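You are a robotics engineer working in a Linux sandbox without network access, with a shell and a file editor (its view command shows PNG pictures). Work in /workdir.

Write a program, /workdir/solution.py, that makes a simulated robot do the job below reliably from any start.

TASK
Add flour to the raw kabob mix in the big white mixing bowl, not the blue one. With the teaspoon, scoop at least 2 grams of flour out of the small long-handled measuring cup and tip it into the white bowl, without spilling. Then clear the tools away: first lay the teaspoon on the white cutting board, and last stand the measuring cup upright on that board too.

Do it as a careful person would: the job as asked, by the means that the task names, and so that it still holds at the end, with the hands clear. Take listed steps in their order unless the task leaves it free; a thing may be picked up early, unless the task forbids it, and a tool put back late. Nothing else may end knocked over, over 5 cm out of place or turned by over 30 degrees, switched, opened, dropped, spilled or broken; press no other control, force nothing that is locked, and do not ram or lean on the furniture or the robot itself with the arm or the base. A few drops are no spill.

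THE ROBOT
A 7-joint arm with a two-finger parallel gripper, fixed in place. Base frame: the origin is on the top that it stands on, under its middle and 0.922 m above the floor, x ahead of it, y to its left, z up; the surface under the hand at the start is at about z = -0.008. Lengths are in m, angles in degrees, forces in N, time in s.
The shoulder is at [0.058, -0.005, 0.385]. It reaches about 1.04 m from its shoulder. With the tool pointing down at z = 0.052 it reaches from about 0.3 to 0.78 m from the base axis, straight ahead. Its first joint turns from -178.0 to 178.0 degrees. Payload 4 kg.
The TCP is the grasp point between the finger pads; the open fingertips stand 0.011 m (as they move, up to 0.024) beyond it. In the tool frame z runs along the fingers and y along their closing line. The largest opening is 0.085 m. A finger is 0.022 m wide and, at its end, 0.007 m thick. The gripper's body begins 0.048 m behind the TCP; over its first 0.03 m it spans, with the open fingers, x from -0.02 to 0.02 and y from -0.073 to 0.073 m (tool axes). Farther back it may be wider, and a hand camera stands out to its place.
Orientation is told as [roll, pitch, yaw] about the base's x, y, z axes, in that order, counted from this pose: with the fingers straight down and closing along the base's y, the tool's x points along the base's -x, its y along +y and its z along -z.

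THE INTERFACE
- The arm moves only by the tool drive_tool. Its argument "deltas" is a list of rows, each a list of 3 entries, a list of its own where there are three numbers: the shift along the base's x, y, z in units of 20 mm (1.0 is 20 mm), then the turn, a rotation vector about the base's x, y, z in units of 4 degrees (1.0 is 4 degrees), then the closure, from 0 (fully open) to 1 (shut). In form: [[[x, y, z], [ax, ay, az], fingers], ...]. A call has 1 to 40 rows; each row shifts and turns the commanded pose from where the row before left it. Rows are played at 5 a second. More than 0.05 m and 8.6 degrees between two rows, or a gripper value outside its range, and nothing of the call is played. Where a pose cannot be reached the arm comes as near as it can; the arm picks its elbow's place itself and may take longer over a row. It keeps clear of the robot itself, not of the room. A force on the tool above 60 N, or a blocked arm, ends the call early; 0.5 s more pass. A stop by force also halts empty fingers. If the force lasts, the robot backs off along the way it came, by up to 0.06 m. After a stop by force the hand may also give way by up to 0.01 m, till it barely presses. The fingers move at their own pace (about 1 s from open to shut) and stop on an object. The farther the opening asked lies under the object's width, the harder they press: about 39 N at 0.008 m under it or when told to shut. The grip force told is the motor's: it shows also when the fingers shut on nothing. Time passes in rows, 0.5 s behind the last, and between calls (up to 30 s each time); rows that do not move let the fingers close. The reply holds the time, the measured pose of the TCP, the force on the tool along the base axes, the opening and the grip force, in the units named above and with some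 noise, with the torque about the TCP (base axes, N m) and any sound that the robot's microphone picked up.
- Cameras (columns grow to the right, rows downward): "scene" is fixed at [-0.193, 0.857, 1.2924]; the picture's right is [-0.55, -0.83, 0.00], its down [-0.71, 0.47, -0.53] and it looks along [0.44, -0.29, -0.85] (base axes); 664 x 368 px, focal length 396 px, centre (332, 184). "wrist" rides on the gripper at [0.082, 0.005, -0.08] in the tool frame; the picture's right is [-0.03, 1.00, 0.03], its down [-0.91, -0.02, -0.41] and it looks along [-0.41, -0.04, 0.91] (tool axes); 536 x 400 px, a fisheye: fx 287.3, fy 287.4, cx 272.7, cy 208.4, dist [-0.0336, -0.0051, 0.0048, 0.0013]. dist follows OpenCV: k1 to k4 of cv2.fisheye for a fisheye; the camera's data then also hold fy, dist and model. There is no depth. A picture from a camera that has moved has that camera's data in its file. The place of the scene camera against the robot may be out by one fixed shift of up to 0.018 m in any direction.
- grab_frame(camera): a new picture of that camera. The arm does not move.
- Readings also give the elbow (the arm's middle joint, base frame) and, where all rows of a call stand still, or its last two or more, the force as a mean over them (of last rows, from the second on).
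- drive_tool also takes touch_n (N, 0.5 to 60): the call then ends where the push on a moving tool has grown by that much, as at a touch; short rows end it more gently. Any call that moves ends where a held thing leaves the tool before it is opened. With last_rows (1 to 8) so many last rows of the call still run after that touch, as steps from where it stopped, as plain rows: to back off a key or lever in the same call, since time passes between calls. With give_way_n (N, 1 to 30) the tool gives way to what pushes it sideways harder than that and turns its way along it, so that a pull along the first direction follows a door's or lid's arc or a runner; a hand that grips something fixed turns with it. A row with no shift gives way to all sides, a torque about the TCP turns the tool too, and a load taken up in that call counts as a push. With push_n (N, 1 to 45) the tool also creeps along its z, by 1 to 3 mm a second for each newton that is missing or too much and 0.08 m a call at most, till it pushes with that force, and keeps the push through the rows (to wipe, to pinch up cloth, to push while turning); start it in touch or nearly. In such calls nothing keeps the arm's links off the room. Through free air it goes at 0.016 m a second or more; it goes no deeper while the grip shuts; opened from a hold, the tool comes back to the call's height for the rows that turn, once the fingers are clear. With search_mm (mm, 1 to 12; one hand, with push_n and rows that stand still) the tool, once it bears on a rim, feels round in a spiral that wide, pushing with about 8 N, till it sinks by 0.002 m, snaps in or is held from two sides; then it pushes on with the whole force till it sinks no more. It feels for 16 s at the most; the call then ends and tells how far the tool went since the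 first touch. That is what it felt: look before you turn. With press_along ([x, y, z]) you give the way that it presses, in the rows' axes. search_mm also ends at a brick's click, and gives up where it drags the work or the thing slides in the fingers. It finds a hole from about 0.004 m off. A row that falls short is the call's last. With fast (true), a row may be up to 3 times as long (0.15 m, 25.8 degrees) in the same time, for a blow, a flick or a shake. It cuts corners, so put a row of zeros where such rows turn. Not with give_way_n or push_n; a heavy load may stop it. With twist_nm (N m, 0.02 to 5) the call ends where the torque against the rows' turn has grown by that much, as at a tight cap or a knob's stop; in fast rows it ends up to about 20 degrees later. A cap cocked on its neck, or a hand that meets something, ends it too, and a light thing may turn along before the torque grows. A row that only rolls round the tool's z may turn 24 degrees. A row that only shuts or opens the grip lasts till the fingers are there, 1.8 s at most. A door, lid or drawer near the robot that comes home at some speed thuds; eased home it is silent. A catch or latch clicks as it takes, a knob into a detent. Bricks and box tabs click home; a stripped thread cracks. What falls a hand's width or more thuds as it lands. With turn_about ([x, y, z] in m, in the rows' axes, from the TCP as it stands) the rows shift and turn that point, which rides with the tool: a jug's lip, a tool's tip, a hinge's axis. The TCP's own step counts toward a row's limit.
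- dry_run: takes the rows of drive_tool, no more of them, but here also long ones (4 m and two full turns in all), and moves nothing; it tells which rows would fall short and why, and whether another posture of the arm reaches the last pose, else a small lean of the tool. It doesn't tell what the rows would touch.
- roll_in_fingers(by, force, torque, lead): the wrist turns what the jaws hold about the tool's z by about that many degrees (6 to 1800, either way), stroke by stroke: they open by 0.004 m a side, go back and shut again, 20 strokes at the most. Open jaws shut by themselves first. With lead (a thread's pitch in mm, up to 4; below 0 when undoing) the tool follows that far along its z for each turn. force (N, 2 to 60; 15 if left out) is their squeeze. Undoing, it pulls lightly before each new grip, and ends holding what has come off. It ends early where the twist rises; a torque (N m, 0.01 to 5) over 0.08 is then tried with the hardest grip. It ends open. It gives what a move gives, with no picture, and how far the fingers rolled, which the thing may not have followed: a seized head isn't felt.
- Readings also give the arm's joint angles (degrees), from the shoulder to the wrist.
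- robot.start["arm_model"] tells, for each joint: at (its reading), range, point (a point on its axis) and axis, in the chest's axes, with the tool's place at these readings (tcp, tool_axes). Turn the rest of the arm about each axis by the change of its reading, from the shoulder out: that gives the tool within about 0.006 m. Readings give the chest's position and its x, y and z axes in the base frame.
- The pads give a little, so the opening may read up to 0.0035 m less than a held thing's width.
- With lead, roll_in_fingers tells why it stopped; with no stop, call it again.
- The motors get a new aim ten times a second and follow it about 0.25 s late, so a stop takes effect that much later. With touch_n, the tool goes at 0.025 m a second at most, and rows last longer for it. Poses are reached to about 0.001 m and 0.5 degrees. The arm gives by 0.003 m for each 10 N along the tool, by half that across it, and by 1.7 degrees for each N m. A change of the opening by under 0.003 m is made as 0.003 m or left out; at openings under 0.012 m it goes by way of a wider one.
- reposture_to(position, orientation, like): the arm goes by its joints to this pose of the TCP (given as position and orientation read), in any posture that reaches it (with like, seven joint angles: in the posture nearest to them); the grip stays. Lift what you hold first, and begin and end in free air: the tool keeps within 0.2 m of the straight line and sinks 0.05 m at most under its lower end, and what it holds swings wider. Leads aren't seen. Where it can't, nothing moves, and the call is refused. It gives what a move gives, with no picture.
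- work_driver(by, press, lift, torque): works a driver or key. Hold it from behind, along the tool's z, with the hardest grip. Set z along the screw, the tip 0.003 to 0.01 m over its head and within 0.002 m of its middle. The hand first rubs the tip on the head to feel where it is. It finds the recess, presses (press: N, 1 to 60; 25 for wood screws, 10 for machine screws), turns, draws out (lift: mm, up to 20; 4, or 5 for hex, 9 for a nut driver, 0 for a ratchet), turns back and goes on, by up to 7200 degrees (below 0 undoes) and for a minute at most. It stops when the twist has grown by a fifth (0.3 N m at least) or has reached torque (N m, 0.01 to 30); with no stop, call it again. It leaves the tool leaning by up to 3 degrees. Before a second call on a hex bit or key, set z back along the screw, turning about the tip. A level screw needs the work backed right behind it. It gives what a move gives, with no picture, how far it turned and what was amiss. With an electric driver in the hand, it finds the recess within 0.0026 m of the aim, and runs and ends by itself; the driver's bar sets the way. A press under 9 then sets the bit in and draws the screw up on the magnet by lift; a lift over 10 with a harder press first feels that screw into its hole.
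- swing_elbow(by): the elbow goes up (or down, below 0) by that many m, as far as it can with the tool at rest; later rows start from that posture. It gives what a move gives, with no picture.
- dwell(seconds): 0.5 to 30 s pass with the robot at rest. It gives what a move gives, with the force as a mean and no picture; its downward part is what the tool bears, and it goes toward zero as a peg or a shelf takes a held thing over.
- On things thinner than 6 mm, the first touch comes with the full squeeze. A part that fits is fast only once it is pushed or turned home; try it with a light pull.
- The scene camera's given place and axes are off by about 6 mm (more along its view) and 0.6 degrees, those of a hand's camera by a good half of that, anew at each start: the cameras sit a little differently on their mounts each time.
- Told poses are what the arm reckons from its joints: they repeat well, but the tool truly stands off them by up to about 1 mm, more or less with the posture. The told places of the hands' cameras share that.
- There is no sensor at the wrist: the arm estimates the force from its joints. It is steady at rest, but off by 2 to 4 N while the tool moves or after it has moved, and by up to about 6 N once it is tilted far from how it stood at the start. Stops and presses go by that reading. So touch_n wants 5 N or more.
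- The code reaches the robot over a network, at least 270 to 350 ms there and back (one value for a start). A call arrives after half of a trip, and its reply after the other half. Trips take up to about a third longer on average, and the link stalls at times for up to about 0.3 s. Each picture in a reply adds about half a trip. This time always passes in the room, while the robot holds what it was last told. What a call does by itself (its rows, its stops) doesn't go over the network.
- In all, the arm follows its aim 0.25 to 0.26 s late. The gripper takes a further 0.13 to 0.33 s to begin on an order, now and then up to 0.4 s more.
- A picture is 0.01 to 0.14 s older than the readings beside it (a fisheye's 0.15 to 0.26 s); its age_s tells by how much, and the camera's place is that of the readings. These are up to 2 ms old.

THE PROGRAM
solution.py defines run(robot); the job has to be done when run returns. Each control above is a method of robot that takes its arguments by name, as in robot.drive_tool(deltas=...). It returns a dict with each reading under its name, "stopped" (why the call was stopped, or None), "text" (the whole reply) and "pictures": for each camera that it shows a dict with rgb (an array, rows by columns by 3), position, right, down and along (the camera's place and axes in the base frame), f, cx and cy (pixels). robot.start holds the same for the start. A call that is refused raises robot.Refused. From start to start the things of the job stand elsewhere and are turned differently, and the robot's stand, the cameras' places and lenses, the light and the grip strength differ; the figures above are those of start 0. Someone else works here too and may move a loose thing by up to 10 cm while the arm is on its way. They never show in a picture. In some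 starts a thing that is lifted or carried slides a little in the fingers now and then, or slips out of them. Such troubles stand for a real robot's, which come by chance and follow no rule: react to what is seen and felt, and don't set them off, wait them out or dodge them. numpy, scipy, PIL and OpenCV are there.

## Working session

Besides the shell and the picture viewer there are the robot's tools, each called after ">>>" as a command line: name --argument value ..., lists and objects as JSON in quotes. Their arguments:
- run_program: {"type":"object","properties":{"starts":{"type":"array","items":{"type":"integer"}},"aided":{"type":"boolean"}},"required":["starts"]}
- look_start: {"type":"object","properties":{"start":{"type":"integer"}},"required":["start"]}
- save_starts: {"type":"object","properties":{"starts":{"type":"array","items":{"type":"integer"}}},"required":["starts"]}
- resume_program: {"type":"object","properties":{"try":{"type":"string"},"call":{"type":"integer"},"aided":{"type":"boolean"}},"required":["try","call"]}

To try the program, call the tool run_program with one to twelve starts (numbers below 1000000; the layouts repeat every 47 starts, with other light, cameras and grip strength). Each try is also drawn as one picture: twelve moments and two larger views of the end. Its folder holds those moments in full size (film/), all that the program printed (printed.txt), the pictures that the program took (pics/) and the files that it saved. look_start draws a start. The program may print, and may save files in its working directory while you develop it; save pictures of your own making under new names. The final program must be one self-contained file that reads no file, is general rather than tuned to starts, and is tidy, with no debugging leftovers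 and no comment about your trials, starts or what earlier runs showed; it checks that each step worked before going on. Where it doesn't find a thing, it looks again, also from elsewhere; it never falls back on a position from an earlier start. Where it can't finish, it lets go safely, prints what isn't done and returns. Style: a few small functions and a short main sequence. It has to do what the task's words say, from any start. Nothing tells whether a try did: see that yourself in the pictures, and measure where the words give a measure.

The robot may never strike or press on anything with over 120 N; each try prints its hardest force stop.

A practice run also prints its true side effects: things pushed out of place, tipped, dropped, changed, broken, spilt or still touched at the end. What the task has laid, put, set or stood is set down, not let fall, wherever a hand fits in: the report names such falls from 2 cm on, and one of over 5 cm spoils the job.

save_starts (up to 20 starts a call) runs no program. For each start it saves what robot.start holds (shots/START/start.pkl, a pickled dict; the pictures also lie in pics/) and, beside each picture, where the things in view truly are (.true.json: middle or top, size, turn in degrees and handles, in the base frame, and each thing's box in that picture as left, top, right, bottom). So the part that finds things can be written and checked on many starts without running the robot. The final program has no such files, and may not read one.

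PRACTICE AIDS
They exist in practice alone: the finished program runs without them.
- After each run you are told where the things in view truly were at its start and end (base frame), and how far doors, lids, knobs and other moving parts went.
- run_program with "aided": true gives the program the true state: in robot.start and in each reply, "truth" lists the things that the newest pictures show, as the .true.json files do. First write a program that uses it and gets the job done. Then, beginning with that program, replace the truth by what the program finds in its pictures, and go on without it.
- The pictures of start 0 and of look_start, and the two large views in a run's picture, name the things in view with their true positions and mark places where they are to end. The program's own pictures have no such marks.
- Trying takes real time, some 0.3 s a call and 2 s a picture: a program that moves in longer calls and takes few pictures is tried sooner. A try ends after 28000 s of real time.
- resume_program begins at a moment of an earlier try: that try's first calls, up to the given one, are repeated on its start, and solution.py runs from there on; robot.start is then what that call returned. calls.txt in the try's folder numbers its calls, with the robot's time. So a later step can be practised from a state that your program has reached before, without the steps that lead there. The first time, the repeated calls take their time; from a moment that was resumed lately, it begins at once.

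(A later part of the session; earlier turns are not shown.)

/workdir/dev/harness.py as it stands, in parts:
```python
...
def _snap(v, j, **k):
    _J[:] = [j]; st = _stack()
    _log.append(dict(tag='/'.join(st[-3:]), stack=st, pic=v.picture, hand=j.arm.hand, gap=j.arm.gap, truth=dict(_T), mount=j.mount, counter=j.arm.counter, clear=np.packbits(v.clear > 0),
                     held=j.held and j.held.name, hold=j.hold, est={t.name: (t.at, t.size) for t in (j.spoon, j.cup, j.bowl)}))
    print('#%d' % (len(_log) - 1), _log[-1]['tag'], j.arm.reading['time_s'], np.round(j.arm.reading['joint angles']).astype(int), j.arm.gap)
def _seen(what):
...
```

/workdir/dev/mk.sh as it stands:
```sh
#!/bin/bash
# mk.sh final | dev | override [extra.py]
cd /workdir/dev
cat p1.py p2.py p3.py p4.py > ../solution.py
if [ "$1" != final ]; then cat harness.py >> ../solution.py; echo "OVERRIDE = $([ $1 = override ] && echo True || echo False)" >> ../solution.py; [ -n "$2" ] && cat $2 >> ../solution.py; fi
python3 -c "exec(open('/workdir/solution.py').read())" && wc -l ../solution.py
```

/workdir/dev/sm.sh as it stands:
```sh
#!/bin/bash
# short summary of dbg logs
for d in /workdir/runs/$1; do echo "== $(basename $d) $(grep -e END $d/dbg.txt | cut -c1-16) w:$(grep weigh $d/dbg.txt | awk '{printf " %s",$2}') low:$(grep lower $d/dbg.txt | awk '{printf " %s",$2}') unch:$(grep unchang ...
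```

```bash
cd /workdir; for d in runs/047*; do echo == $d; grep -e GRIP -e Trouble $d/dbg.txt | sed 's/np.float64//g' | cut -c1-140; done; cat runs/047_start267/dbg.txt | cut -c1-150 | sed -n 1,140p
```

```text
== runs/047_start263
GRIP before 0 est ((-0.48), (-1.3)) after 0 force 59.1 0.0072 back False head 0.47 -0.77
GRIP before 0 est ((0.9), (-3.7)) after 5 force 59.3 0.0072 back False head 0.47 -0.1
GRIP before 5 est ((0.29), (4.0)) after 6 force 60.0 0.0072 back False head 0.48 -0.35
GRIP before 0 est ((0.68), (-4.5)) after 2 force 59.6 0.0072 back False head 0.45 -0.07
GRIP before 2 est ((-0.07), (0.1)) after 5 force 59.3 0.0072 back False head 0.47 -0.19
== runs/047_start264
GRIP before 0 est ((0.89), (-3.0)) after 3 force 36.2 0.0066 back False head 0.34 -0.71
GRIP before 5 est ((-0.37), (-0.0)) after 6 force 36.0 0.0073 back False head 0.27 -1.29
GRIP before 5 est ((0.24), (0.2)) after 5 force 36.4 0.0066 back False head 0.32 -0.4
Trouble the teaspoon is not where it was
GRIP before 5 est ((0.21), (0.5)) after 5 force 35.8 0.0066 back False head 0.43 -0.75
== runs/047_start265
GRIP before 0 est ((-0.53), (-0.9)) after 0 force 35.4 0.0068 back True head 0.29 -4.11
GRIP before 0 est ((0.26), (-2.9)) after 1 force 35.9 0.0072 back False head 0.35 -0.52
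GRIP before 0 est ((-0.61), (-0.5)) after 0 force 35.7 0.0072 back False head 0.34 -0.35
GRIP before 5 est ((-0.32), (2.8)) after 5 force 35.6 0.0072 back False head 0.21 0.23
GRIP before 5 est ((0.89), (4.2)) after 6 force 35.7 0.0072 back False head 0.27 0.12
== runs/047_start266
GRIP before 0 est ((-0.71), (-1.4)) after 1 force 73.0 0.0072 back False head 0.39 -1.38
GRIP before 0 est ((-0.4), (-4.0)) after 1 force 73.6 0.0072 back False head 0.42 -0.93
GRIP before 0 est ((-0.16), (-2.2)) after 1 force 73.4 0.0072 back False head 0.42 -0.82
GRIP before 0 est ((0.74), (-2.8)) after 3 force 73.8 0.0072 back False head 0.39 -0.77
GRIP before 3 est ((-0.47), (-2.5)) after 4 force 72.9 0.0072 back False head 0.39 -0.46
== runs/047_start267
Trouble the teaspoon is not where it was
GRIP before 0 est ((-0.69), (-0.0)) after 0 force 25.7 0.0072 back False head 0.47 -0.97
GRIP before 0 est ((-0.29), (-1.1)) after 3 force 26.2 0.0072 back False head 0.49 -0.22
Trouble stopped in row 7: the held thing left the tool; the commanded pose is now the measured one
GRIP before 0 est ((0.55), (-2.6)) after 6 force 25.5 0.0068 back True head 0.23 -6.48
== runs/047_start46
GRIP before 5 est ((0.51), (2.3)) after 7 force 93.1 0.0065 back True head 0.2 3.67
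Trouble stopped in row 18: the held thing left the tool; the commanded pose is now the measured one
GRIP before 176 est ((-0.06), (4.3)) after 176 force 94.0 0.0068 back False head 0.53 -0.64
GRIP before 176 est ((-0.87), (3.2)) after 176 force 94.1 0.0068 back False head 0.51 -1.23
GRIP before 176 est ((-0.63), (4.1)) after 176 force 94.0 0.0068 back False head 0.52 -0.59
GRIP before 176 est ((-0.55), (5.5)) after 176 force 93.3 0.0065 back False head 0.48 -0.82
#0 survey/scan/look_at 8.5 [ 67  41   0  69   6  49 -21] 0.0853
#1 survey/scan/look_at 16.0 [ 17  70  -2  31 -29  84  72] 0.0853
#2 survey/scan/look_at 20.8 [50 48  1 68 16 72 10] 0.0853
#3 survey/scan/look_at 27.4 [ 29  40  -6 111 -36 -10  27] 0.0853
#4 survey/scan/look_at 33.0 [ 20  41   0  83 -19  52 -22] 0.0853
#5 survey/scan/look_at 37.9 [ 31  52   2  50  24  70 -86] 0.0853
    calib [ 0.6 -1.8  2. ] -0.003 -0.002
    spot white bowl True [0.38 0.11 0.06] ([0.2, 0.2, -0.5], -72.0, 0.008) 0
    spot measuring cup True [0.61 0.14 0.13] ([-0.8, -1.3, -1.0], 1.7, -0.001) 0
    spot teaspoon True [0.39 0.16 0.16] ([1.2, -0.2, -1.0], -0.2, -0.006) 0
    board (array([ 3., -3.,  6.]), -0.0)
    best take_spoon room 17 [[-49.0, 44.0, 136.0], [-54.0, 41.0, 143.0]]
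#6 take_spoon/reach_for/insist 65.4 [ 14  56  -6  95 -43  41 132] 0.0853
    check teaspoon True [0.31] ([0.5, -0.5, -1.0], -0.4, 0.002) 2
    lower 3.6
#7 take_spoon/straddle_spoon/insist 74.4 [ 12  64  -9  93 -43  36 136] 0.0244
    check teaspoon False [0.09] ([77.5, 21.4, -7.0], 2.6, 0.002) 2
Trouble the teaspoon is not where it was
#8 seek/look_at 85.8 [ 20  35   0 100 -32  49  78] 0.0853
#9 seek/look_at 91.1 [ 37  19   0 130  -6   8   8] 0.0853
#10 seek/look_at 96.8 [ 58  34   2 102  31  48 -76] 0.0853
    spot teaspoon True [0.32 0.19 0.15] ([1.3, 0.2, -1.0], 0.7, 0.005) 2
    best take_spoon room 1 [[-38.0, 41.0, 125.0], [-42.0, 37.0, 131.0]]
#11 take_spoon/reach_for/insist 113.1 [ 11  55  -4  92 -33  40 122] 0.0853
    check teaspoon True [0.39] ([0.7, 0.1, -1.0], -0.1, 0.006) -14
    lower 11.4
#12 take_spoon/level_spoon/insist 126.4 [  9  55  -6  92 -31  40 120] 0.05
    check teaspoon True [0.41] ([0.7, -0.1, -1.0], 0.1, 0.006) -12
    lower 0.7
#13 take_spoon/straddle_spoon/insist 138.0 [  8  62  -8  91 -32  34 124] 0.0244
    check teaspoon True [0.44] ([0.2, -0.1, -1.0], 0.0, 0.012) -16
    lower -4.0
#14 take_spoon/level_spoon/insist 151.4 [  9  55  -8  92 -28  39 118] 0.05
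    check teaspoon True [0.37] ([1.0, 0.0, -1.0], -0.5, 0.006) -4
    lower 0.7
#15 take_spoon/straddle_spoon/insist 160.1 [  8  62  -9  90 -30  34 122] 0.024
    check teaspoon True [0.41] ([0.8, -0.1, -1.0], 0.2, 0.006) 0
#16 take_spoon 165.3 [  9  55  -8  92 -28  40 118] 0.0072
GRIP before 0 est (np.float64(-0.69), np.float64(-0.0)) after 0 force 25.7 0.0072 back False head 0.47 -0.97
    lower 0.0
#17 put_down 183.9 [  8  55  -8  92 -28  40 118] 0.0848
    check teaspoon True [0.47 0.37] ([0.4, -0.2, -1.0], 0.1, 0.007) 0
    best take_spoon room 0 [[-38.0, 41.0, 125.0], [-42.0, 37.0, 130.0]]
#18 take_spoon/reach_for/insist 189.6 [ 11  55  -4  92 -33  40 121] 0.0848
    check teaspoon True [0.39] ([-0.2, -0.2, -1.0], -0.3, 0.004) -3
    lower 0.9
#19 take_spoon/straddle_spoon/insist 198.6 [  9  62  -7  91 -33  34 124] 0.024
    check teaspoon True [0.41] ([0.6, -0.1, -1.0], 0.3, 0.004) -1
#20 take_spoon 203.9 [ 10  55  -6  92 -31  40 120] 0.0072
GRIP before 0 est (np.float64(-0.29), np.float64(-1.1)) after 3 force 26.2 0.0072 back False head 0.49 -0.22
    lower -0.1
#21 put_down 222.8 [ 10  55  -6  92 -31  39 120] 0.0853
    check teaspoon True [0.49 0.4 ] ([0.4, 0.2, -1.0], -0.4, 0.004) 3
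    best take_spoon room 0 [[-38.0, 41.0, 124.0], [-43.0, 37.0, 130.0]]
#22 take_spoon/reach_for/insist 228.4 [ 10  55  -5  92 -32  40 121] 0.0853
    check teaspoon True [0.38] ([0.4, 0.2, -1.0], -0.4, 0.006) 0
    lower 0.7
#23 take_spoon/straddle_spoon/insist 237.7 [ 10  62  -6  91 -34  35 125] 0.0244
    check teaspoon True [0.4] ([0.5, -0.0, -1.0], -0.3, 0.001) 3
    STOPPED drive_tool stopped in row 7: the held thing left the tool; the commanded pose is now the measured one [10.2, 56.3, -5.3, 92.1, -32.7, 38.3
Trouble stopped in row 7: the held thing left the tool; the commanded pose is now the measured one
#24 seek/look_at 253.2 [ 10  36  -2  99 -30  50  76] 0.0853
#25 seek/look_at 257.9 [  8  23   0 135 -89  19 108] 0.0853
#26 seek/look_at 268.6 [ 48  35   1 100  31  48 -75] 0.0853
    spot teaspoon True [0.37 0.13 0.13] ([0.6, -0.4, -1.0], -0.4, 0.003) 3
    best take_spoon room 17 [[21.0, 47.0, -126.0], [23.0, 42.0, -129.0]]
#27 take_spoon/reach_for/insist 277.4 [  39   56    3   85   17   46 -122] 0.0853
    check teaspoon True [0.27] ([1.3, -0.2, -1.0], -0.3, 0.011) -4
    lower 1.1
#28 take_spoon/straddle_spoon/insist 286.7 [  40   62    5   84   17   41 -124] 0.0236
    check teaspoon True [0.3] ([4.4, -1.2, -1.0], -3.8, 0.018) -16
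    lower 2.1
#29 take_spoon/level_spoon/insist 297.8 [  41   56    6   84   13   47 -123] 0.0504
    check teaspoon True [0.35] ([2.9, -1.1, -1.0], -3.5, -0.018) -28
    lower 1.0
#30 take_spoon/straddle_spoon/insist 306.4 [  41   62    7   83   12   42 -125] 0.0244
    check teaspoon True [0.31] ([1.4, 0.3, -1.0], 0.5, 0.005) -3
#31 take_spoon 311.7 [  41   56    8   84   12   47 -123] 0.0068
GRIP before 0 est (np.float64(0.55), np.float64(-2.6)) after 6 force 25.5 0.0068 back True head 0.23 -6.48
END 311.7 0.0
```

```bash
cd /workdir/dev; sed -i "s/np.round(j.arm.reading\['joint angles'\]).astype(int), j.arm.gap)/np.round(j.arm.reading['joint angles']).astype(int), j.arm.gap, j.arm.reading['gripper_force'])/" harness.py; ./mk.sh dev; cat ../runs/*/dbg.txt | grep -c "STOPPED.*held thing left"
```

```text
1129 ../solution.py
41
```

>>> run_program --starts '[268,269,270,271,272,273,274,275,276,277,278,281]'

```text
start 268: the program ran to its end; ended at 663 s after 270 calls; force stops 0; side effects: something was spilt; picture: runs/048_start268/film.png
truly, at the start (base frame, m): teaspoon middle [0.467, 0.517, 0.003], turned 48.0 degrees; measuring cup of flour middle [0.615, 0.577, 0.018], turned 59.0 degrees; mixing bowl middle [0.761, 0.344, 0.053], turned -167.0 degrees; cutting board middle [0.244, 0.801, 0.001], turned -39.0 degrees; bamboo skewer middle [0.354, 0.629, 0.009], turned 50.0 degrees; bamboo skewer middle [0.342, 0.636, 0.009], turned 51.0 degrees; bamboo skewer middle [0.351, 0.636, 0.009], turned 51.0 degrees; bamboo skewer middle [0.338, 0.642, 0.009], turned 52.0 degrees; bamboo skewer middle [0.335, 0.649, 0.009], turned 53.0 degrees
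truly, at the end (base frame, m): teaspoon middle [0.085, 0.769, 0.014], turned 142.0 degrees; measuring cup of flour middle [0.184, 0.711, 0.029], turned 127.0 degrees; mixing bowl middle [0.761, 0.344, 0.053], turned -167.0 degrees; cutting board middle [0.244, 0.801, 0.001], turned -39.0 degrees; piece of green pepper middle [0.25, 0.746, 0.016], turned -41.0 degrees; piece of green pepper middle [0.293, 0.714, 0.018], turned -100.0 degrees; short zucchini piece middle [0.206, 0.786, 0.02], turned -166.0 degrees; piece of green pepper middle [0.254, 0.786, 0.02], turned -74.0 degrees; piece of green pepper middle [0.244, 0.821, 0.026], turned -85.0 degrees; piece of green pepper middle [0.328, 0.738, 0.019], turned -102.0 degrees; piece of green pepper middle [0.3, 0.773, 0.015], turned -63.0 degrees; piece of green pepper middle [0.275, 0.796, 0.016], turned -14.0 degrees; bamboo skewer middle [0.335, 0.649, 0.009], turned 53.0 degrees; bamboo skewer middle [0.338, 0.642, 0.009], turned 52.0 degrees; piece of green pepper middle [0.193, 0.829, 0.015], turned -45.0 degrees; tomato wedge middle [0.349, 0.727, 0.02], turned 121.0 degrees

start 269: the program ran to its end; ended at 306 s after 114 calls; force stops 0; side effects: none; picture: runs/048_start269/film.png
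truly, at the start (base frame, m): teaspoon middle [0.46, 0.415, 0.004], turned -112.0 degrees; measuring cup of flour middle [0.54, 0.31, 0.019], turned 88.0 degrees; mixing bowl middle [0.751, 0.078, 0.053], turned 160.0 degrees; cutting board middle [0.326, 0.714, 0.003], turned -46.0 degrees; pastry brush middle [0.435, -0.094, 0.002], turned 131.0 degrees; raw kabob mix middle [0.752, 0.077, 0.022]; pillar candle middle [0.719, -0.229, 0.363], turned 11.0 degrees; potted orchid middle [0.85, -0.084, 0.497], turned -46.0 degrees; bowl of cilantro chutney middle [0.448, -0.283, 0.026], turned -46.0 degrees
truly, at the end (base frame, m): teaspoon middle [0.172, 0.712, 0.015], turned 121.0 degrees; measuring cup of flour middle [0.303, 0.583, 0.03], turned 132.0 degrees; mixing bowl middle [0.751, 0.078, 0.053], turned 160.0 degrees; cutting board middle [0.326, 0.714, 0.003], turned -46.0 degrees; piece of green pepper middle [0.364, 0.623, 0.02], turned -108.0 degrees; bamboo skewer middle [0.397, 0.554, 0.01], turned 45.0 degrees; bamboo skewer middle [0.4, 0.547, 0.01], turned 44.0 degrees; bamboo skewer middle [0.403, 0.541, 0.01], turned 44.0 degrees; bamboo skewer middle [0.411, 0.54, 0.01], turned 43.0 degrees; piece of green pepper middle [0.326, 0.661, 0.017], turned -49.0 degrees; bamboo skewer middle [0.414, 0.533, 0.01], turned 42.0 degrees; piece of green pepper middle [0.4, 0.641, 0.02], turned -111.0 degrees; tomato wedge middle [0.419, 0.627, 0.022], turned 114.0 degrees; piece of green pepper middle [0.378, 0.679, 0.017], turned -72.0 degrees; piece of green pepper middle [0.333, 0.698, 0.021], turned -81.0 degrees; short zucchini piece middle [0.288, 0.706, 0.021], turned -174.0 degrees

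start 270: the program ran to its end; ended at 271 s after 99 calls; force stops 0; side effects: none; picture: runs/048_start270/film.png
truly, at the start (base frame, m): teaspoon middle [0.479, 0.293, 0.002], turned 91.0 degrees; measuring cup of flour middle [0.655, 0.385, 0.017], turned 54.0 degrees; mixing bowl middle [0.754, 0.06, 0.053], turned -13.0 degrees; cutting board middle [0.37, 0.742, 0.0], turned -47.0 degrees; bamboo skewer middle [0.449, 0.56, 0.008], turned 43.0 degrees; bamboo skewer middle [0.447, 0.567, 0.008], turned 44.0 degrees; bamboo skewer middle [0.444, 0.574, 0.008], turned 45.0 degrees; bamboo skewer middle [0.461, 0.551, 0.008], turned 41.0 degrees; bamboo skewer middle [0.458, 0.558, 0.008], turned 42.0 degrees; piece of green pepper middle [0.409, 0.647, 0.017], turned -109.0 degrees; piece of green pepper middle [0.37, 0.686, 0.015], turned -50.0 degrees; piece of green pepper middle [0.447, 0.664, 0.018], turned -112.0 degrees; tomato wedge middle [0.467, 0.649, 0.02], turned 113.0 degrees; short zucchini piece middle [0.33, 0.735, 0.019], turned -175.0 degrees; piece of green pepper middle [0.378, 0.725, 0.02], turned -83.0 degrees; piece of green pepper middle [0.423, 0.704, 0.015], turned -73.0 degrees
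truly, at the end (base frame, m): teaspoon middle [0.21, 0.744, 0.013], turned 122.0 degrees; measuring cup of flour middle [0.335, 0.615, 0.029], turned -47.0 degrees; mixing bowl middle [0.754, 0.06, 0.053], turned -13.0 degrees; cutting board middle [0.37, 0.742, 0.0], turned -47.0 degrees; piece of green pepper middle [0.37, 0.686, 0.015], turned -50.0 degrees; short zucchini piece middle [0.331, 0.735, 0.019], turned -175.0 degrees; piece of green pepper middle [0.409, 0.647, 0.017], turned -109.0 degrees; piece of green pepper middle [0.378, 0.725, 0.02], turned -83.0 degrees; piece of green pepper middle [0.373, 0.76, 0.026], turned -96.0 degrees; piece of green pepper middle [0.401, 0.731, 0.015], turned -23.0 degrees; piece of green pepper middle [0.423, 0.704, 0.015], turned -73.0 degrees; piece of green pepper middle [0.447, 0.664, 0.018], turned -112.0 degrees; piece of green pepper middle [0.322, 0.78, 0.014], turned -54.0 degrees; piece of green pepper middle [0.388, 0.77, 0.021], turned -134.0 degrees; piece of green pepper middle [0.371, 0.792, 0.017], turned -120.0 degrees; tomato wedge middle [0.467, 0.649, 0.02], turned 113.0 degrees

start 271: the program ran to its end; ended at 264 s after 97 calls; force stops 0; side effects: none; picture: runs/048_start271/film.png
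truly, at the start (base frame, m): teaspoon middle [0.576, 0.323, 0.001], turned 106.0 degrees; measuring cup of flour middle [0.692, 0.37, 0.016], turned 136.0 degrees; mixing bowl middle [0.784, 0.111, 0.05], turned 76.0 degrees; cutting board middle [0.422, 0.718, -0.001], turned -52.0 degrees; pastry brush middle [0.47, -0.093, -0.001], turned 95.0 degrees; pillar candle middle [0.744, -0.221, 0.359], turned -7.0 degrees
truly, at the end (base frame, m): teaspoon middle [0.279, 0.731, 0.012], turned 119.0 degrees; measuring cup of flour middle [0.379, 0.609, 0.027], turned 113.0 degrees; mixing bowl middle [0.784, 0.111, 0.05], turned 76.0 degrees; cutting board middle [0.422, 0.718, -0.001], turned -52.0 degrees; piece of green pepper middle [0.452, 0.626, 0.016], turned -113.0 degrees; piece of green pepper middle [0.418, 0.665, 0.013], turned -54.0 degrees; bamboo skewer middle [0.478, 0.555, 0.007], turned 40.0 degrees; bamboo skewer middle [0.48, 0.548, 0.007], turned 39.0 degrees; bamboo skewer middle [0.482, 0.541, 0.007], turned 38.0 degrees; piece of green pepper middle [0.488, 0.639, 0.016], turned -116.0 degrees; bamboo skewer middle [0.491, 0.539, 0.007], turned 37.0 degrees; piece of green pepper middle [0.432, 0.699, 0.019], turned -82.0 degrees; bamboo skewer middle [0.493, 0.532, 0.007], turned 37.0 degrees; tomato wedge middle [0.506, 0.624, 0.018], turned 108.0 degrees; piece of green pepper middle [0.469, 0.678, 0.013], turned -77.0 degrees; short zucchini piece middle [0.384, 0.714, 0.018], turned -179.0 degrees

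start 272: the program ran to its end; ended at 275 s after 94 calls; force stops 0; side effects: none; picture: runs/048_start272/film.png
truly, at the start (base frame, m): teaspoon middle [0.449, 0.25, 0.002], turned 158.0 degrees; measuring cup of flour middle [0.636, 0.306, 0.018], turned 59.0 degrees; mixing bowl middle [0.829, 0.142, 0.054], turned 114.0 degrees; cutting board middle [0.35, 0.735, 0.001], turned -47.0 degrees
truly, at the end (base frame, m): teaspoon middle [0.192, 0.736, 0.014], turned 122.0 degrees; measuring cup of flour middle [0.329, 0.601, 0.029], turned -46.0 degrees; mixing bowl middle [0.829, 0.142, 0.054], turned 114.0 degrees; cutting board middle [0.35, 0.735, 0.001], turned -47.0 degrees; piece of green pepper middle [0.351, 0.679, 0.015], turned -48.0 degrees; piece of green pepper middle [0.392, 0.639, 0.019], turned -108.0 degrees; short zucchini piece middle [0.31, 0.728, 0.019], turned -174.0 degrees; piece of green pepper middle [0.359, 0.718, 0.02], turned -83.0 degrees; piece of green pepper middle [0.352, 0.754, 0.027], turned -94.0 degrees; piece of green pepper middle [0.405, 0.697, 0.015], turned -72.0 degrees; piece of green pepper middle [0.429, 0.655, 0.019], turned -111.0 degrees; piece of green pepper middle [0.382, 0.724, 0.015], turned -22.0 degrees; piece of green pepper middle [0.368, 0.763, 0.022], turned -131.0 degrees; piece of green pepper middle [0.299, 0.773, 0.015], turned -56.0 degrees; tomato wedge middle [0.45, 0.64, 0.02], turned 113.0 degrees; bamboo skewer middle [0.429, 0.565, 0.009], turned 45.0 degrees

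start 273: the program ran to its end; ended at 345 s after 116 calls; force stops 0; side effects: none; picture: runs/048_start273/film.png
truly, at the start (base frame, m): teaspoon middle [0.349, 0.305, 0.003], turned 114.0 degrees; measuring cup of flour middle [0.545, 0.445, 0.018], turned 134.0 degrees; mixing bowl middle [0.687, 0.151, 0.053], turned -26.0 degrees; cutting board middle [0.237, 0.746, 0.001], turned -42.0 degrees; raw kabob mix middle [0.687, 0.152, 0.021]; pillar candle middle [0.717, -0.112, 0.374], turned 2.0 degrees
truly, at the end (base frame, m): teaspoon middle [0.084, 0.728, 0.014], turned 119.0 degrees; measuring cup of flour middle [0.192, 0.618, 0.03], turned -54.0 degrees; mixing bowl middle [0.687, 0.151, 0.053], turned -26.0 degrees; cutting board middle [0.237, 0.746, 0.001], turned -42.0 degrees; short zucchini piece middle [0.198, 0.733, 0.02], turned -170.0 degrees; piece of green pepper middle [0.239, 0.691, 0.016], turned -45.0 degrees; piece of green pepper middle [0.244, 0.731, 0.021], turned -77.0 degrees; piece of green pepper middle [0.279, 0.657, 0.018], turned -104.0 degrees; piece of green pepper middle [0.237, 0.766, 0.027], turned -88.0 degrees; piece of green pepper middle [0.267, 0.739, 0.016], turned -18.0 degrees; piece of green pepper middle [0.188, 0.778, 0.015], turned -49.0 degrees; piece of green pepper middle [0.291, 0.715, 0.016], turned -67.0 degrees; piece of green pepper middle [0.315, 0.678, 0.019], turned -106.0 degrees; piece of green pepper middle [0.254, 0.777, 0.022], turned -129.0 degrees; piece of green pepper middle [0.235, 0.795, 0.018], turned -115.0 degrees; bamboo skewer middle [0.315, 0.589, 0.009], turned 49.0 degrees

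start 274: the program ran to its end; ended at 326 s after 118 calls; force stops 0; side effects: none; picture: runs/048_start274/film.png
truly, at the start (base frame, m): teaspoon middle [0.433, 0.415, -0.001], turned -36.0 degrees; measuring cup of flour middle [0.571, 0.436, 0.014], turned -118.0 degrees; mixing bowl middle [0.524, 0.167, 0.049], turned -126.0 degrees; cutting board middle [0.246, 0.748, -0.002], turned -40.0 degrees; bamboo skewer middle [0.348, 0.581, 0.006], turned 50.0 degrees; bamboo skewer middle [0.344, 0.588, 0.006], turned 51.0 degrees; bamboo skewer middle [0.341, 0.594, 0.006], turned 52.0 degrees; bamboo skewer middle [0.361, 0.574, 0.006], turned 48.0 degrees; bamboo skewer middle [0.357, 0.581, 0.006], turned 49.0 degrees; piece of green pepper middle [0.297, 0.661, 0.015], turned -101.0 degrees; piece of green pepper middle [0.254, 0.695, 0.012], turned -42.0 degrees; short zucchini piece middle [0.208, 0.737, 0.016], turned -167.0 degrees; piece of green pepper middle [0.33, 0.681, 0.016], turned -104.0 degrees; piece of green pepper middle [0.258, 0.732, 0.018], turned -73.0 degrees; tomato wedge middle [0.352, 0.668, 0.018], turned 120.0 degrees; piece of green pepper middle [0.302, 0.717, 0.012], turned -65.0 degrees
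truly, at the end (base frame, m): teaspoon middle [0.098, 0.731, 0.011], turned 130.0 degrees; measuring cup of flour middle [0.235, 0.621, 0.026], turned -39.0 degrees; mixing bowl middle [0.524, 0.167, 0.049], turned -126.0 degrees; cutting board middle [0.246, 0.748, -0.002], turned -40.0 degrees; piece of green pepper middle [0.254, 0.695, 0.012], turned -42.0 degrees; piece of green pepper middle [0.297, 0.661, 0.015], turned -101.0 degrees; short zucchini piece middle [0.208, 0.737, 0.016], turned -167.0 degrees; piece of green pepper middle [0.258, 0.732, 0.018], turned -73.0 degrees; piece of green pepper middle [0.247, 0.765, 0.025], turned -85.0 degrees; piece of green pepper middle [0.277, 0.741, 0.013], turned -15.0 degrees; piece of green pepper middle [0.302, 0.717, 0.012], turned -65.0 degrees; piece of green pepper middle [0.33, 0.681, 0.016], turned -104.0 degrees; piece of green pepper middle [0.258, 0.777, 0.019], turned -127.0 degrees; piece of green pepper middle [0.191, 0.779, 0.012], turned -48.0 degrees; tomato wedge middle [0.352, 0.668, 0.018], turned 120.0 degrees; bamboo skewer middle [0.341, 0.594, 0.006], turned 52.0 degrees

start 275: the program ran to its end; ended at 263 s after 103 calls; force stops 0; side effects: none; picture: runs/048_start275/film.png
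truly, at the start (base frame, m): teaspoon middle [0.492, 0.367, 0.004], turned 8.0 degrees; measuring cup of flour middle [0.598, 0.314, 0.019], turned 75.0 degrees; mixing bowl middle [0.876, 0.198, 0.055], turned -91.0 degrees; cutting board middle [0.321, 0.739, 0.003], turned -44.0 degrees; pastry brush middle [0.47, -0.11, 0.003], turned 128.0 degrees; pillar candle middle [0.731, -0.176, 0.373], turned -18.0 degrees
truly, at the end (base frame, m): teaspoon middle [0.156, 0.728, 0.016], turned 124.0 degrees; measuring cup of flour middle [0.275, 0.615, 0.031], turned -49.0 degrees; mixing bowl middle [0.876, 0.198, 0.055], turned -91.0 degrees; cutting board middle [0.321, 0.739, 0.003], turned -44.0 degrees; short zucchini piece middle [0.281, 0.728, 0.021], turned -172.0 degrees; piece of green pepper middle [0.322, 0.683, 0.017], turned -47.0 degrees; piece of green pepper middle [0.329, 0.723, 0.022], turned -79.0 degrees; piece of green pepper middle [0.362, 0.647, 0.02], turned -106.0 degrees; piece of green pepper middle [0.323, 0.758, 0.027], turned -91.0 degrees; piece of green pepper middle [0.351, 0.73, 0.018], turned -20.0 degrees; piece of green pepper middle [0.272, 0.773, 0.017], turned -51.0 degrees; piece of green pepper middle [0.375, 0.705, 0.017], turned -69.0 degrees; piece of green pepper middle [0.399, 0.667, 0.021], turned -108.0 degrees; piece of green pepper middle [0.34, 0.768, 0.022], turned -128.0 degrees; piece of green pepper middle [0.32, 0.788, 0.02], turned -117.0 degrees; bamboo skewer middle [0.397, 0.577, 0.011], turned 48.0 degrees

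start 276: the program ran to its end; ended at 324 s after 119 calls; force stops 0; side effects: none; picture: runs/048_start276/film.png
truly, at the start (base frame, m): teaspoon middle [0.571, 0.527, 0.007], turned 80.0 degrees; measuring cup of flour middle [0.506, 0.302, 0.022], turned -119.0 degrees; mixing bowl middle [0.688, 0.095, 0.058], turned 68.0 degrees; cutting board middle [0.312, 0.781, 0.005], turned -45.0 degrees; pillar candle middle [0.769, -0.169, 0.38], turned -90.0 degrees; raw kabob mix middle [0.687, 0.095, 0.026]; potted orchid middle [0.875, -0.039, 0.519], turned -37.0 degrees; pastry brush middle [0.428, -0.056, 0.005], turned 148.0 degrees
truly, at the end (base frame, m): teaspoon middle [0.147, 0.772, 0.018], turned 124.0 degrees; measuring cup of flour middle [0.289, 0.633, 0.033], turned -61.0 degrees; mixing bowl middle [0.688, 0.095, 0.058], turned 68.0 degrees; cutting board middle [0.312, 0.781, 0.005], turned -45.0 degrees; piece of green pepper middle [0.313, 0.726, 0.019], turned -47.0 degrees; piece of green pepper middle [0.354, 0.688, 0.023], turned -106.0 degrees; short zucchini piece middle [0.272, 0.772, 0.024], turned -172.0 degrees; piece of green pepper middle [0.32, 0.765, 0.024], turned -81.0 degrees; piece of green pepper middle [0.391, 0.708, 0.022], turned -109.0 degrees; piece of green pepper middle [0.366, 0.746, 0.02], turned -70.0 degrees; piece of green pepper middle [0.311, 0.8, 0.031], turned -91.0 degrees; piece of green pepper middle [0.343, 0.772, 0.02], turned -20.0 degrees; bamboo skewer middle [0.39, 0.618, 0.013], turned 47.0 degrees; bamboo skewer middle [0.393, 0.611, 0.013], turned 46.0 degrees; tomato wedge middle [0.411, 0.694, 0.025], turned 115.0 degrees; bamboo skewer middle [0.396, 0.603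, 0.013], turned 45.0 degrees

start 277: the program ran to its end; ended at 397 s after 136 calls; force stops 0; side effects: none; picture: runs/048_start277/film.png
truly, at the start (base frame, m): teaspoon middle [0.541, 0.54, -0.002], turned -57.0 degrees; measuring cup of flour middle [0.513, 0.402, 0.013], turned -171.0 degrees; mixing bowl middle [0.653, 0.137, 0.047], turned -26.0 degrees; cutting board middle [0.266, 0.761, -0.003], turned -40.0 degrees; bamboo skewer middle [0.374, 0.59, 0.004], turned 49.0 degrees; bamboo skewer middle [0.37, 0.597, 0.004], turned 49.0 degrees; bamboo skewer middle [0.361, 0.597, 0.004], turned 50.0 degrees; bamboo skewer middle [0.358, 0.603, 0.004], turned 51.0 degrees; bamboo skewer middle [0.355, 0.61, 0.004], turned 52.0 degrees; piece of green pepper middle [0.313, 0.675, 0.013], turned -101.0 degrees; tomato wedge middle [0.369, 0.685, 0.015], turned 120.0 degrees; piece of green pepper middle [0.348, 0.697, 0.014], turned -104.0 degrees; piece of red onion middle [0.454, 0.697, 0.01], turned 60.0 degrees; raw kabob mix middle [0.653, 0.137, 0.016]; tomato wedge middle [0.41, 0.725, 0.015], turned -72.0 degrees; piece of green pepper middle [0.271, 0.708, 0.011], turned -42.0 degrees
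truly, at the end (base frame, m): teaspoon middle [0.119, 0.73, 0.01], turned 119.0 degrees; measuring cup of flour middle [0.231, 0.64, 0.024], turned -45.0 degrees; mixing bowl middle [0.653, 0.137, 0.047], turned -26.0 degrees; cutting board middle [0.266, 0.761, -0.003], turned -40.0 degrees; short zucchini piece middle [0.228, 0.748, 0.015], turned -167.0 degrees; piece of green pepper middle [0.271, 0.708, 0.011], turned -42.0 degrees; piece of green pepper middle [0.275, 0.746, 0.016], turned -75.0 degrees; piece of green pepper middle [0.313, 0.675, 0.013], turned -101.0 degrees; piece of green pepper middle [0.265, 0.781, 0.021], turned -86.0 degrees; piece of green pepper middle [0.296, 0.755, 0.011], turned -15.0 degrees; piece of green pepper middle [0.216, 0.791, 0.01], turned -46.0 degrees; piece of green pepper middle [0.321, 0.732, 0.011], turned -65.0 degrees; piece of green pepper middle [0.348, 0.697, 0.014], turned -104.0 degrees; piece of green pepper middle [0.282, 0.791, 0.015], turned -123.0 degrees; piece of green pepper middle [0.26, 0.809, 0.013], turned -112.0 degrees; tomato wedge middle [0.369, 0.685, 0.015], turned 120.0 degrees

start 278: the program ran to its end; ended at 271 s after 98 calls; force stops 0; side effects: none; picture: runs/048_start278/film.png
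truly, at the start (base frame, m): teaspoon middle [0.471, 0.48, 0.0], turned 42.0 degrees; measuring cup of flour middle [0.62, 0.505, 0.016], turned 66.0 degrees; mixing bowl middle [0.637, 0.159, 0.052], turned -122.0 degrees; cutting board middle [0.259, 0.771, -0.001], turned -40.0 degrees; bamboo skewer middle [0.369, 0.594, 0.007], turned 48.0 degrees; bamboo skewer middle [0.365, 0.6, 0.007], turned 49.0 degrees; bamboo skewer middle [0.356, 0.6, 0.007], turned 50.0 degrees; bamboo skewer middle [0.353, 0.607, 0.007], turned 51.0 degrees; bamboo skewer middle [0.349, 0.614, 0.007], turned 52.0 degrees; piece of green pepper middle [0.307, 0.682, 0.015], turned -101.0 degrees; tomato wedge middle [0.365, 0.693, 0.019], turned 120.0 degrees; piece of green pepper middle [0.343, 0.706, 0.016], turned -104.0 degrees; piece of red onion middle [0.454, 0.706, 0.013], turned 60.0 degrees
truly, at the end (base frame, m): teaspoon middle [0.096, 0.744, 0.012], turned 130.0 degrees; measuring cup of flour middle [0.225, 0.642, 0.028], turned -39.0 degrees; mixing bowl middle [0.637, 0.159, 0.052], turned -122.0 degrees; cutting board middle [0.259, 0.771, -0.001], turned -40.0 degrees; piece of green pepper middle [0.264, 0.715, 0.013], turned -42.0 degrees; short zucchini piece middle [0.219, 0.757, 0.018], turned -167.0 degrees; piece of green pepper middle [0.269, 0.755, 0.019], turned -75.0 degrees; piece of green pepper middle [0.307, 0.682, 0.015], turned -101.0 degrees; piece of green pepper middle [0.259, 0.791, 0.026], turned -87.0 degrees; piece of green pepper middle [0.29, 0.765, 0.014], turned -15.0 degrees; piece of green pepper middle [0.207, 0.802, 0.013], turned -46.0 degrees; piece of green pepper middle [0.316, 0.741, 0.014], turned -65.0 degrees; piece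 of green pepper middle [0.343, 0.706, 0.016], turned -104.0 degrees; piece of green pepper middle [0.273, 0.802, 0.02], turned -127.0 degrees; piece of green pepper middle [0.254, 0.822, 0.015], turned -112.0 degrees; bamboo skewer middle [0.349, 0.614, 0.007], turned 52.0 degrees

start 281: the program ran to its end; ended at 295 s after 110 calls; force stops 0; side effects: none; picture: runs/048_start281/film.png
truly, at the start (base frame, m): teaspoon middle [0.488, 0.468, 0.005], turned -107.0 degrees; measuring cup of flour middle [0.557, 0.349, 0.02], turned -133.0 degrees; mixing bowl middle [0.709, 0.146, 0.054], turned 139.0 degrees; cutting board middle [0.255, 0.708, 0.004], turned -42.0 degrees; bamboo skewer middle [0.35, 0.537, 0.012], turned 46.0 degrees; bamboo skewer middle [0.347, 0.544, 0.012], turned 47.0 degrees; bamboo skewer middle [0.338, 0.544, 0.012], turned 48.0 degrees; bamboo skewer middle [0.335, 0.55, 0.012], turned 49.0 degrees; bamboo skewer middle [0.332, 0.557, 0.012], turned 50.0 degrees; piece of green pepper middle [0.296, 0.622, 0.02], turned -103.0 degrees; tomato wedge middle [0.351, 0.631, 0.024], turned 118.0 degrees; piece of green pepper middle [0.33, 0.644, 0.022], turned -106.0 degrees; piece of red onion middle [0.435, 0.641, 0.017], turned 58.0 degrees; piece of green pepper middle [0.257, 0.655, 0.018], turned -45.0 degrees; tomato wedge middle [0.394, 0.669, 0.024], turned -74.0 degrees; piece of green pepper middle [0.307, 0.678, 0.018], turned -67.0 degrees
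truly, at the end (base frame, m): teaspoon middle [0.113, 0.683, 0.017], turned 118.0 degrees; measuring cup of flour middle [0.239, 0.579, 0.032], turned 132.0 degrees; mixing bowl middle [0.709, 0.146, 0.054], turned 139.0 degrees; cutting board middle [0.255, 0.708, 0.004], turned -42.0 degrees; piece of green pepper middle [0.296, 0.622, 0.02], turned -103.0 degrees; bamboo skewer middle [0.332, 0.557, 0.012], turned 50.0 degrees; bamboo skewer middle [0.335, 0.55, 0.012], turned 49.0 degrees; bamboo skewer middle [0.338, 0.544, 0.012], turned 48.0 degrees; bamboo skewer middle [0.347, 0.544, 0.012], turned 47.0 degrees; bamboo skewer middle [0.35, 0.537, 0.012], turned 46.0 degrees; piece of green pepper middle [0.257, 0.655, 0.018], turned -45.0 degrees; piece of green pepper middle [0.33, 0.644, 0.022], turned -106.0 degrees; tomato wedge middle [0.351, 0.631, 0.024], turned 118.0 degrees; piece of green pepper middle [0.307, 0.678, 0.018], turned -67.0 degrees; piece of green pepper middle [0.262, 0.694, 0.023], turned -77.0 degrees; short zucchini piece middle [0.217, 0.695, 0.022], turned -170.0 degrees
```

```bash
cd /workdir/dev; ./sm.sh '048*'; sed -n 7,100p ../runs/048_start268/dbg.txt | cut -c1-130
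```

```text
== 048_start268 END 662.9 3.0634 w: 2.21 0.0 0.86 low: -0.0 1.2 -0.2 1.0 1.2 1.3 2.0 -0.0 1.3 10.3 0.8 unch: 0.99 0.95 z: -0.005 {}
 1    #20 add_flour/scoop/insist     STOPPED drive_tool stopped in row 18: the held thing left the tool; the commanded pose is now the measured o
 1    #25 take_spoon/straddle_spoon/insist     TEXT drive_tool out of reach, approached as far as the arm can: row 6 (row 6: joint 4 at its end (
 1    #25 take_spoon/straddle_spoon/insist Trouble: the arm fell short
 1    #25 take_spoon/straddle_spoon/insist     STOPPED drive_tool stopped in row 6: the held thing left the tool; the commanded pose is now the m
 1    #30 take_spoon/straddle_spoon/insist     STOPPED drive_tool stopped in row 8: the held thing left the tool; the commanded pose is now the m
 1    #33 get_ready/seek/look_at     spot teaspoon False [0.25 0.19 0.17] (array([ 0.311, -0.141]), 0.998) -13
 1    #46 add_flour/turn_spoon/put_down     check teaspoon False [0.1] (array([ 0.57, -0.27]), 0.997) 0
== 048_start269 END 305.5 5.3654 w: 3.13 2.23 low: -0.0 -0.1 0.3 0.8 0.5 unch: 0.98 0.99 z: -0.0028 {}
== 048_start270 END 271.0 3.8579 w: 3.86 low: -1.2 0.2 1.2 0.9 unch: 0.99 0.92 z: -0.0054 {}
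 1    #8 take_spoon/reach_for/insist     check teaspoon False [0.03] (array([ 0.415, -0.222]), 1.01) 0
 1    #8 take_spoon/reach_for/insist Trouble: the teaspoon is not where it was
== 048_start271 END 264.2 5.0873 w: 3.39 1.7 low: 1.2 0.3 0.3 unch: 0.96 0.89 z: -0.0064 {}
== 048_start272 END 274.5 5.8731 w: 2.56 3.31 low: 0.8 3.0 -2.7 unch: 1.0 0.93 z: -0.0058 {}
== 048_start273 END 344.4 3.6032 w: 2.47 1.14 low: 1.0 -0.8 0.8 2.1 1.1 unch: 1.0 0.9 z: -0.0052 {}
== 048_start274 END 325.7 5.3166 w: 2.73 2.59 low: 0.3 -0.8 0.3 1.7 0.9 unch: 0.99 0.94 z: -0.0079 {}
 1    #9 take_spoon/straddle_spoon/insist     check teaspoon False [0.07] (array([ 0.359, -0.127]), 0.993) 0
 1    #9 take_spoon/straddle_spoon/insist Trouble: the teaspoon is not where it was
== 048_start275 END 263.2 3.8102 w: 3.81 low: 0.7 0.9 0.6 0.8 unch: 1.0 1.0 z: -0.0032 {}
 1    #13 attempt/add_flour/pour     STOPPED drive_tool stopped in row 27: the held thing left the tool; the commanded pose is now the measured o
 1    #13 attempt/add_flour/pour     TEXT drive_tool heard: thud [48.5, 57.4, -7.6, 80.5, 31.1, 8.4, -20.8]
== 048_start276 END 324.3 5.0164 w: 3.21 1.81 low: 0.3 -0.9 0.6 -0.0 0.4 unch: 0.99 0.94 z: -0.0007 {}
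 1    #9 take_spoon/straddle_spoon/insist     check teaspoon False [0.06] (array([0.364, 0.014]), 1.017) -4
 1    #9 take_spoon/straddle_spoon/insist Trouble: the teaspoon is not where it was
== 048_start277 END 396.9 4.9629 w: 2.66 2.3 low: 0.4 -0.2 -0.3 0.3 -0.4 3.7 16.1 unch: 0.98 0.95 z: -0.0078 {}
== 048_start278 END 270.6 4.1992 w: 2.3 1.9 low: 0.7 0.5 0.5 unch: 0.99 0.98 z: -0.0076 {}
== 048_start281 END 294.8 3.8077 w: 2.57 1.23 low: 0.2 0.3 -0.0 2.8 0.8 unch: 0.99 0.92 z: -0.0014 {}
    calib [-1.6  1.3  2.2] -0.005 {}
    spot white bowl True [0.28 0.12 0.08] (array([ 0.686, -0.05 ]), 1.001) 0
    spot measuring cup True [0.51 0.16 0.13] (array([0.433, 0.013]), 0.997) 0
    spot teaspoon True [0.33 0.15 0.14] (array([ 0.349, -0.092]), 1.002) 0
    board {}
#6 get_ready/see_board/look_at 59.4 [84 61 -1 36  1 71  0] 0.0853 0.0
#7 get_ready/see_board/look_at 62.2 [ 74  48   0  64   5  57 -19] 0.0853 0.0
    best take_spoon room 17 [[-27.0, -8.0, 21.0], [-16.0, -14.0, 9.0]]
#8 take_spoon/reach_for/insist 71.2 [ 60  55  10 101  25  -8 -35] 0.0853 0.1
    check teaspoon True [0.4] (array([ 0.349, -0.092]), 1.004) -7
    lower -0.0
#9 take_spoon/level_spoon/insist 81.9 [ 60  54  10 102  22  -8 -33] 0.05 0.1
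    check teaspoon True [0.34] (array([ 0.35 , -0.092]), 0.986) -8
    lower 1.2
#10 take_spoon/straddle_spoon/insist 89.7 [ 62  62  13 100  19 -14 -33] 0.024 0.0
    check teaspoon True [0.29] (array([ 0.35 , -0.091]), 0.967) -6
    best scoop room 21 [[-30.0, 62.0, -82.0], [41.0, 66.0, -102.0]]
#11 attempt/add_flour/scoop 105.4 [ 37  71  -2  38 -27  62 -83] 0.0073 59.4
    hold [0.41] [-4.1  0.   2.3] [ 1.2  1.  -1. ] None None
#12 add_flour/scoop/insist 105.4 [ 37  71  -2  38 -27  62 -83] 0.0073 59.4
    check measuring cup True [0.5] (array([0.431, 0.014]), 0.997) 0
    best way_to_pour room 23 [[38.0, 72.0, -95.0], [-61.0, 43.0, -69.0]]
#13 attempt/add_flour/pour 127.9 [ 56  70  31  45   7  62 -81] 0.0067 58.7
    hold [0.35] [1.9 0.1 2.1] [ 0.5  1.  -1.8] None None
    check white bowl True [0.38] (array([ 0.685, -0.049]), 1.001) 0
#14 attempt/add_flour/pour 140.9 [ 57  70  32  45   6  61 -81] 0.0067 59.3
    weigh 2.21
    best scoop room 8 [[35.0, 64.0, 65.0], [-55.0, 38.0, 105.0]]
    REFUSED reposture_to it found no way there; nothing moved
#15 attempt/add_flour/scoop 156.7 [56 71  3 41 32 63 66] 0.0065 58.7
    hold [0.17] [1.9 0.1 2.1] [ 0.5  1.  -1.8] None None
    best turn_spoon room 17 [[-42.0, 49.0, 107.0], [-44.0, 48.0, 110.0]]
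    lower -0.2
#16 add_flour/turn_spoon/put_down 174.7 [ 20  71 -33  63   0  43  83] 0.0853 0.0
    check teaspoon True [0.36] (array([ 0.396, -0.063]), 0.985) -4
    best take_spoon room 17 [[-42.0, 51.0, 107.0], [-44.0, 48.0, 110.0]]
#17 take_spoon/reach_for/insist 181.8 [ 31  68  -3  62 -38  51 105] 0.0853 0.0
    check teaspoon True [0.32] (array([ 0.397, -0.064]), 0.999) -2
    lower 1.0
#18 take_spoon/straddle_spoon/insist 190.4 [ 30  74  -5  60 -38  47 108] 0.0235 0.1
    check teaspoon True [0.33] (array([ 0.398, -0.064]), 1.003) 0
    best scoop room 23 [[-33.0, 67.0, -67.0], [55.0, 41.0, -105.0]]
    REFUSED reposture_to it found no way there; nothing moved
#19 attempt/add_flour/scoop 212.3 [ 36  72  -2  37 -30  67 -67] 0.0073 59.3
    hold [0.39] [-0.1 -0.1  2.1] [ 0.9 -1.2 -0.8] None None
#20 add_flour/scoop/insist 212.3 [ 36  72  -2  37 -30  67 -67] 0.0073 59.3
    check measuring cup True [0.48] (array([0.433, 0.014]), 0.997) 0
    STOPPED drive_tool stopped in row 18: the held thing left the tool; the commanded pose is now the measured one [41.2, 71.4, 1.
Trouble: stopped in row 18: the held thing left the tool; the commanded pose is now the measured one
#21 get_ready/seek/look_at 235.1 [ 37  65   0  36 -24  76  52] 0.0848 0.0
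#22 get_ready/seek/look_at 241.7 [ 46  39  -2 112  -3  -8   4] 0.0848 0.0
#23 get_ready/seek/look_at 247.2 [ 61  63   3  40  21  73 -50] 0.0848 0.1
    spot teaspoon True [0.25 0.25 0.25] (array([0.375, 0.005]), 1.003) 0
    best take_spoon room 5 [[-6.0, 79.0, -87.0], [-6.0, 73.0, -86.0]]
#24 take_spoon/reach_for/insist 256.0 [ 48  78   1  17  -7  80 -86] 0.0848 0.2
    check teaspoon True [0.32] (array([0.377, 0.006]), 1.003) 4
#25 take_spoon/straddle_spoon/insist 264.3 [ 48  89  13   2 -19  86 -82] 0.0243 0.0
    check teaspoon True [0.42] (array([0.384, 0.006]), 1.003) 0
    TEXT drive_tool out of reach, approached as far as the arm can: row 6 (row 6: joint 4 at its end (1 is at the shoulder); short
Trouble: the arm fell short
    best turn_spoon room 12 [[-59.0, 17.0, 74.0], [-67.0, 10.0, 82.0]]
    STOPPED drive_tool stopped in row 6: the held thing left the tool; the commanded pose is now the measured one [56.6, 54.5, 25.
Trouble: stopped in row 6: the held thing left the tool; the commanded pose is now the measured one
#26 get_ready/seek/look_at 287.4 [ 34  51  -2  67 -25  62  60] 0.0853 0.1
#27 get_ready/seek/look_at 293.8 [ 46  34  -1 129   2 -20   0] 0.0853 0.1
#28 get_ready/seek/look_at 299.2 [ 62  49   0  70  26  60 -60] 0.0853 0.1
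    spot teaspoon True [0.31 0.14 0.13] (array([ 0.31, -0.14]), 1.003) 0
    best take_spoon room 18 [[72.0, 21.0, -113.0], [88.0, 20.0, -130.0]]
#29 take_spoon/reach_for/insist 307.0 [ 76  54  15 100  47  12 -93] 0.0853 0.1
    check teaspoon True [0.3] (array([ 0.31, -0.14]), 0.988) -6
    lower 1.2
#30 take_spoon/straddle_spoon/insist 315.7 [ 80  63  21  98  45   4 -96] 0.0243 0.0
    check teaspoon True [0.32] (array([ 0.31 , -0.141]), 0.998) -13
    STOPPED drive_tool stopped in row 8: the held thing left the tool; the commanded pose is now the measured one [76.4, 54.1, 15.
Trouble: stopped in row 8: the held thing left the tool; the commanded pose is now the measured one
#31 get_ready/seek/look_at 336.6 [ 38  45  -3  81 -26  56  66] 0.0853 0.0
#32 get_ready/seek/look_at 342.5 [ 53  28  -1 131   4 -10  -2] 0.0853 0.0
#33 get_ready/seek/look_at 347.2 [ 70  43   1  83  28  54 -66] 0.0853 0.1
    spot teaspoon False [0.25 0.19 0.17] (array([ 0.311, -0.141]), 0.998) -13
#34 seek/scan/look_at 354.2 [ 76  39  -2  74   7  45 -22] 0.0853 0.1
#35 seek/scan/look_at 361.5 [ 26  68  -1  39 -31  80  75] 0.0853 0.0
#36 seek/scan/look_at 366.4 [59 47  0 72 16 70  9] 0.0853 0.0
#37 seek/scan/look_at 372.6 [ 39  40  -4 113 -24 -11  15] 0.0853 0.0
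#38 seek/scan/look_at 377.9 [ 28  40   0  86 -20  50 -20] 0.0853 0.0
#39 seek/scan/look_at 382.8 [ 40  51   1  53  25  69 -88] 0.0853 0.0
    spot teaspoon True [0.26 0.16 0.13] (array([ 0.305, -0.159]), 0.997) -13
    best take_spoon room 19 [[66.0, 15.0, -99.0], [90.0, 14.0, -123.0]]
#40 take_spoon/reach_for/insist 393.9 [ 72  52  12 103  34   8 -71] 0.0853 0.0
    check teaspoon True [0.32] (array([ 0.305, -0.16 ]), 0.99) 7
    lower 1.3
#41 take_spoon/straddle_spoon/insist 402.6 [ 75  60  17 102  33   0 -72] 0.0235 0.0
    check teaspoon True [0.29] (array([ 0.304, -0.16 ]), 0.997) 13
    best scoop room 2 [[37.0, 78.0, 72.0], [-35.0, 53.0, 91.0]]
    REFUSED reposture_to it found no way there; nothing moved
```

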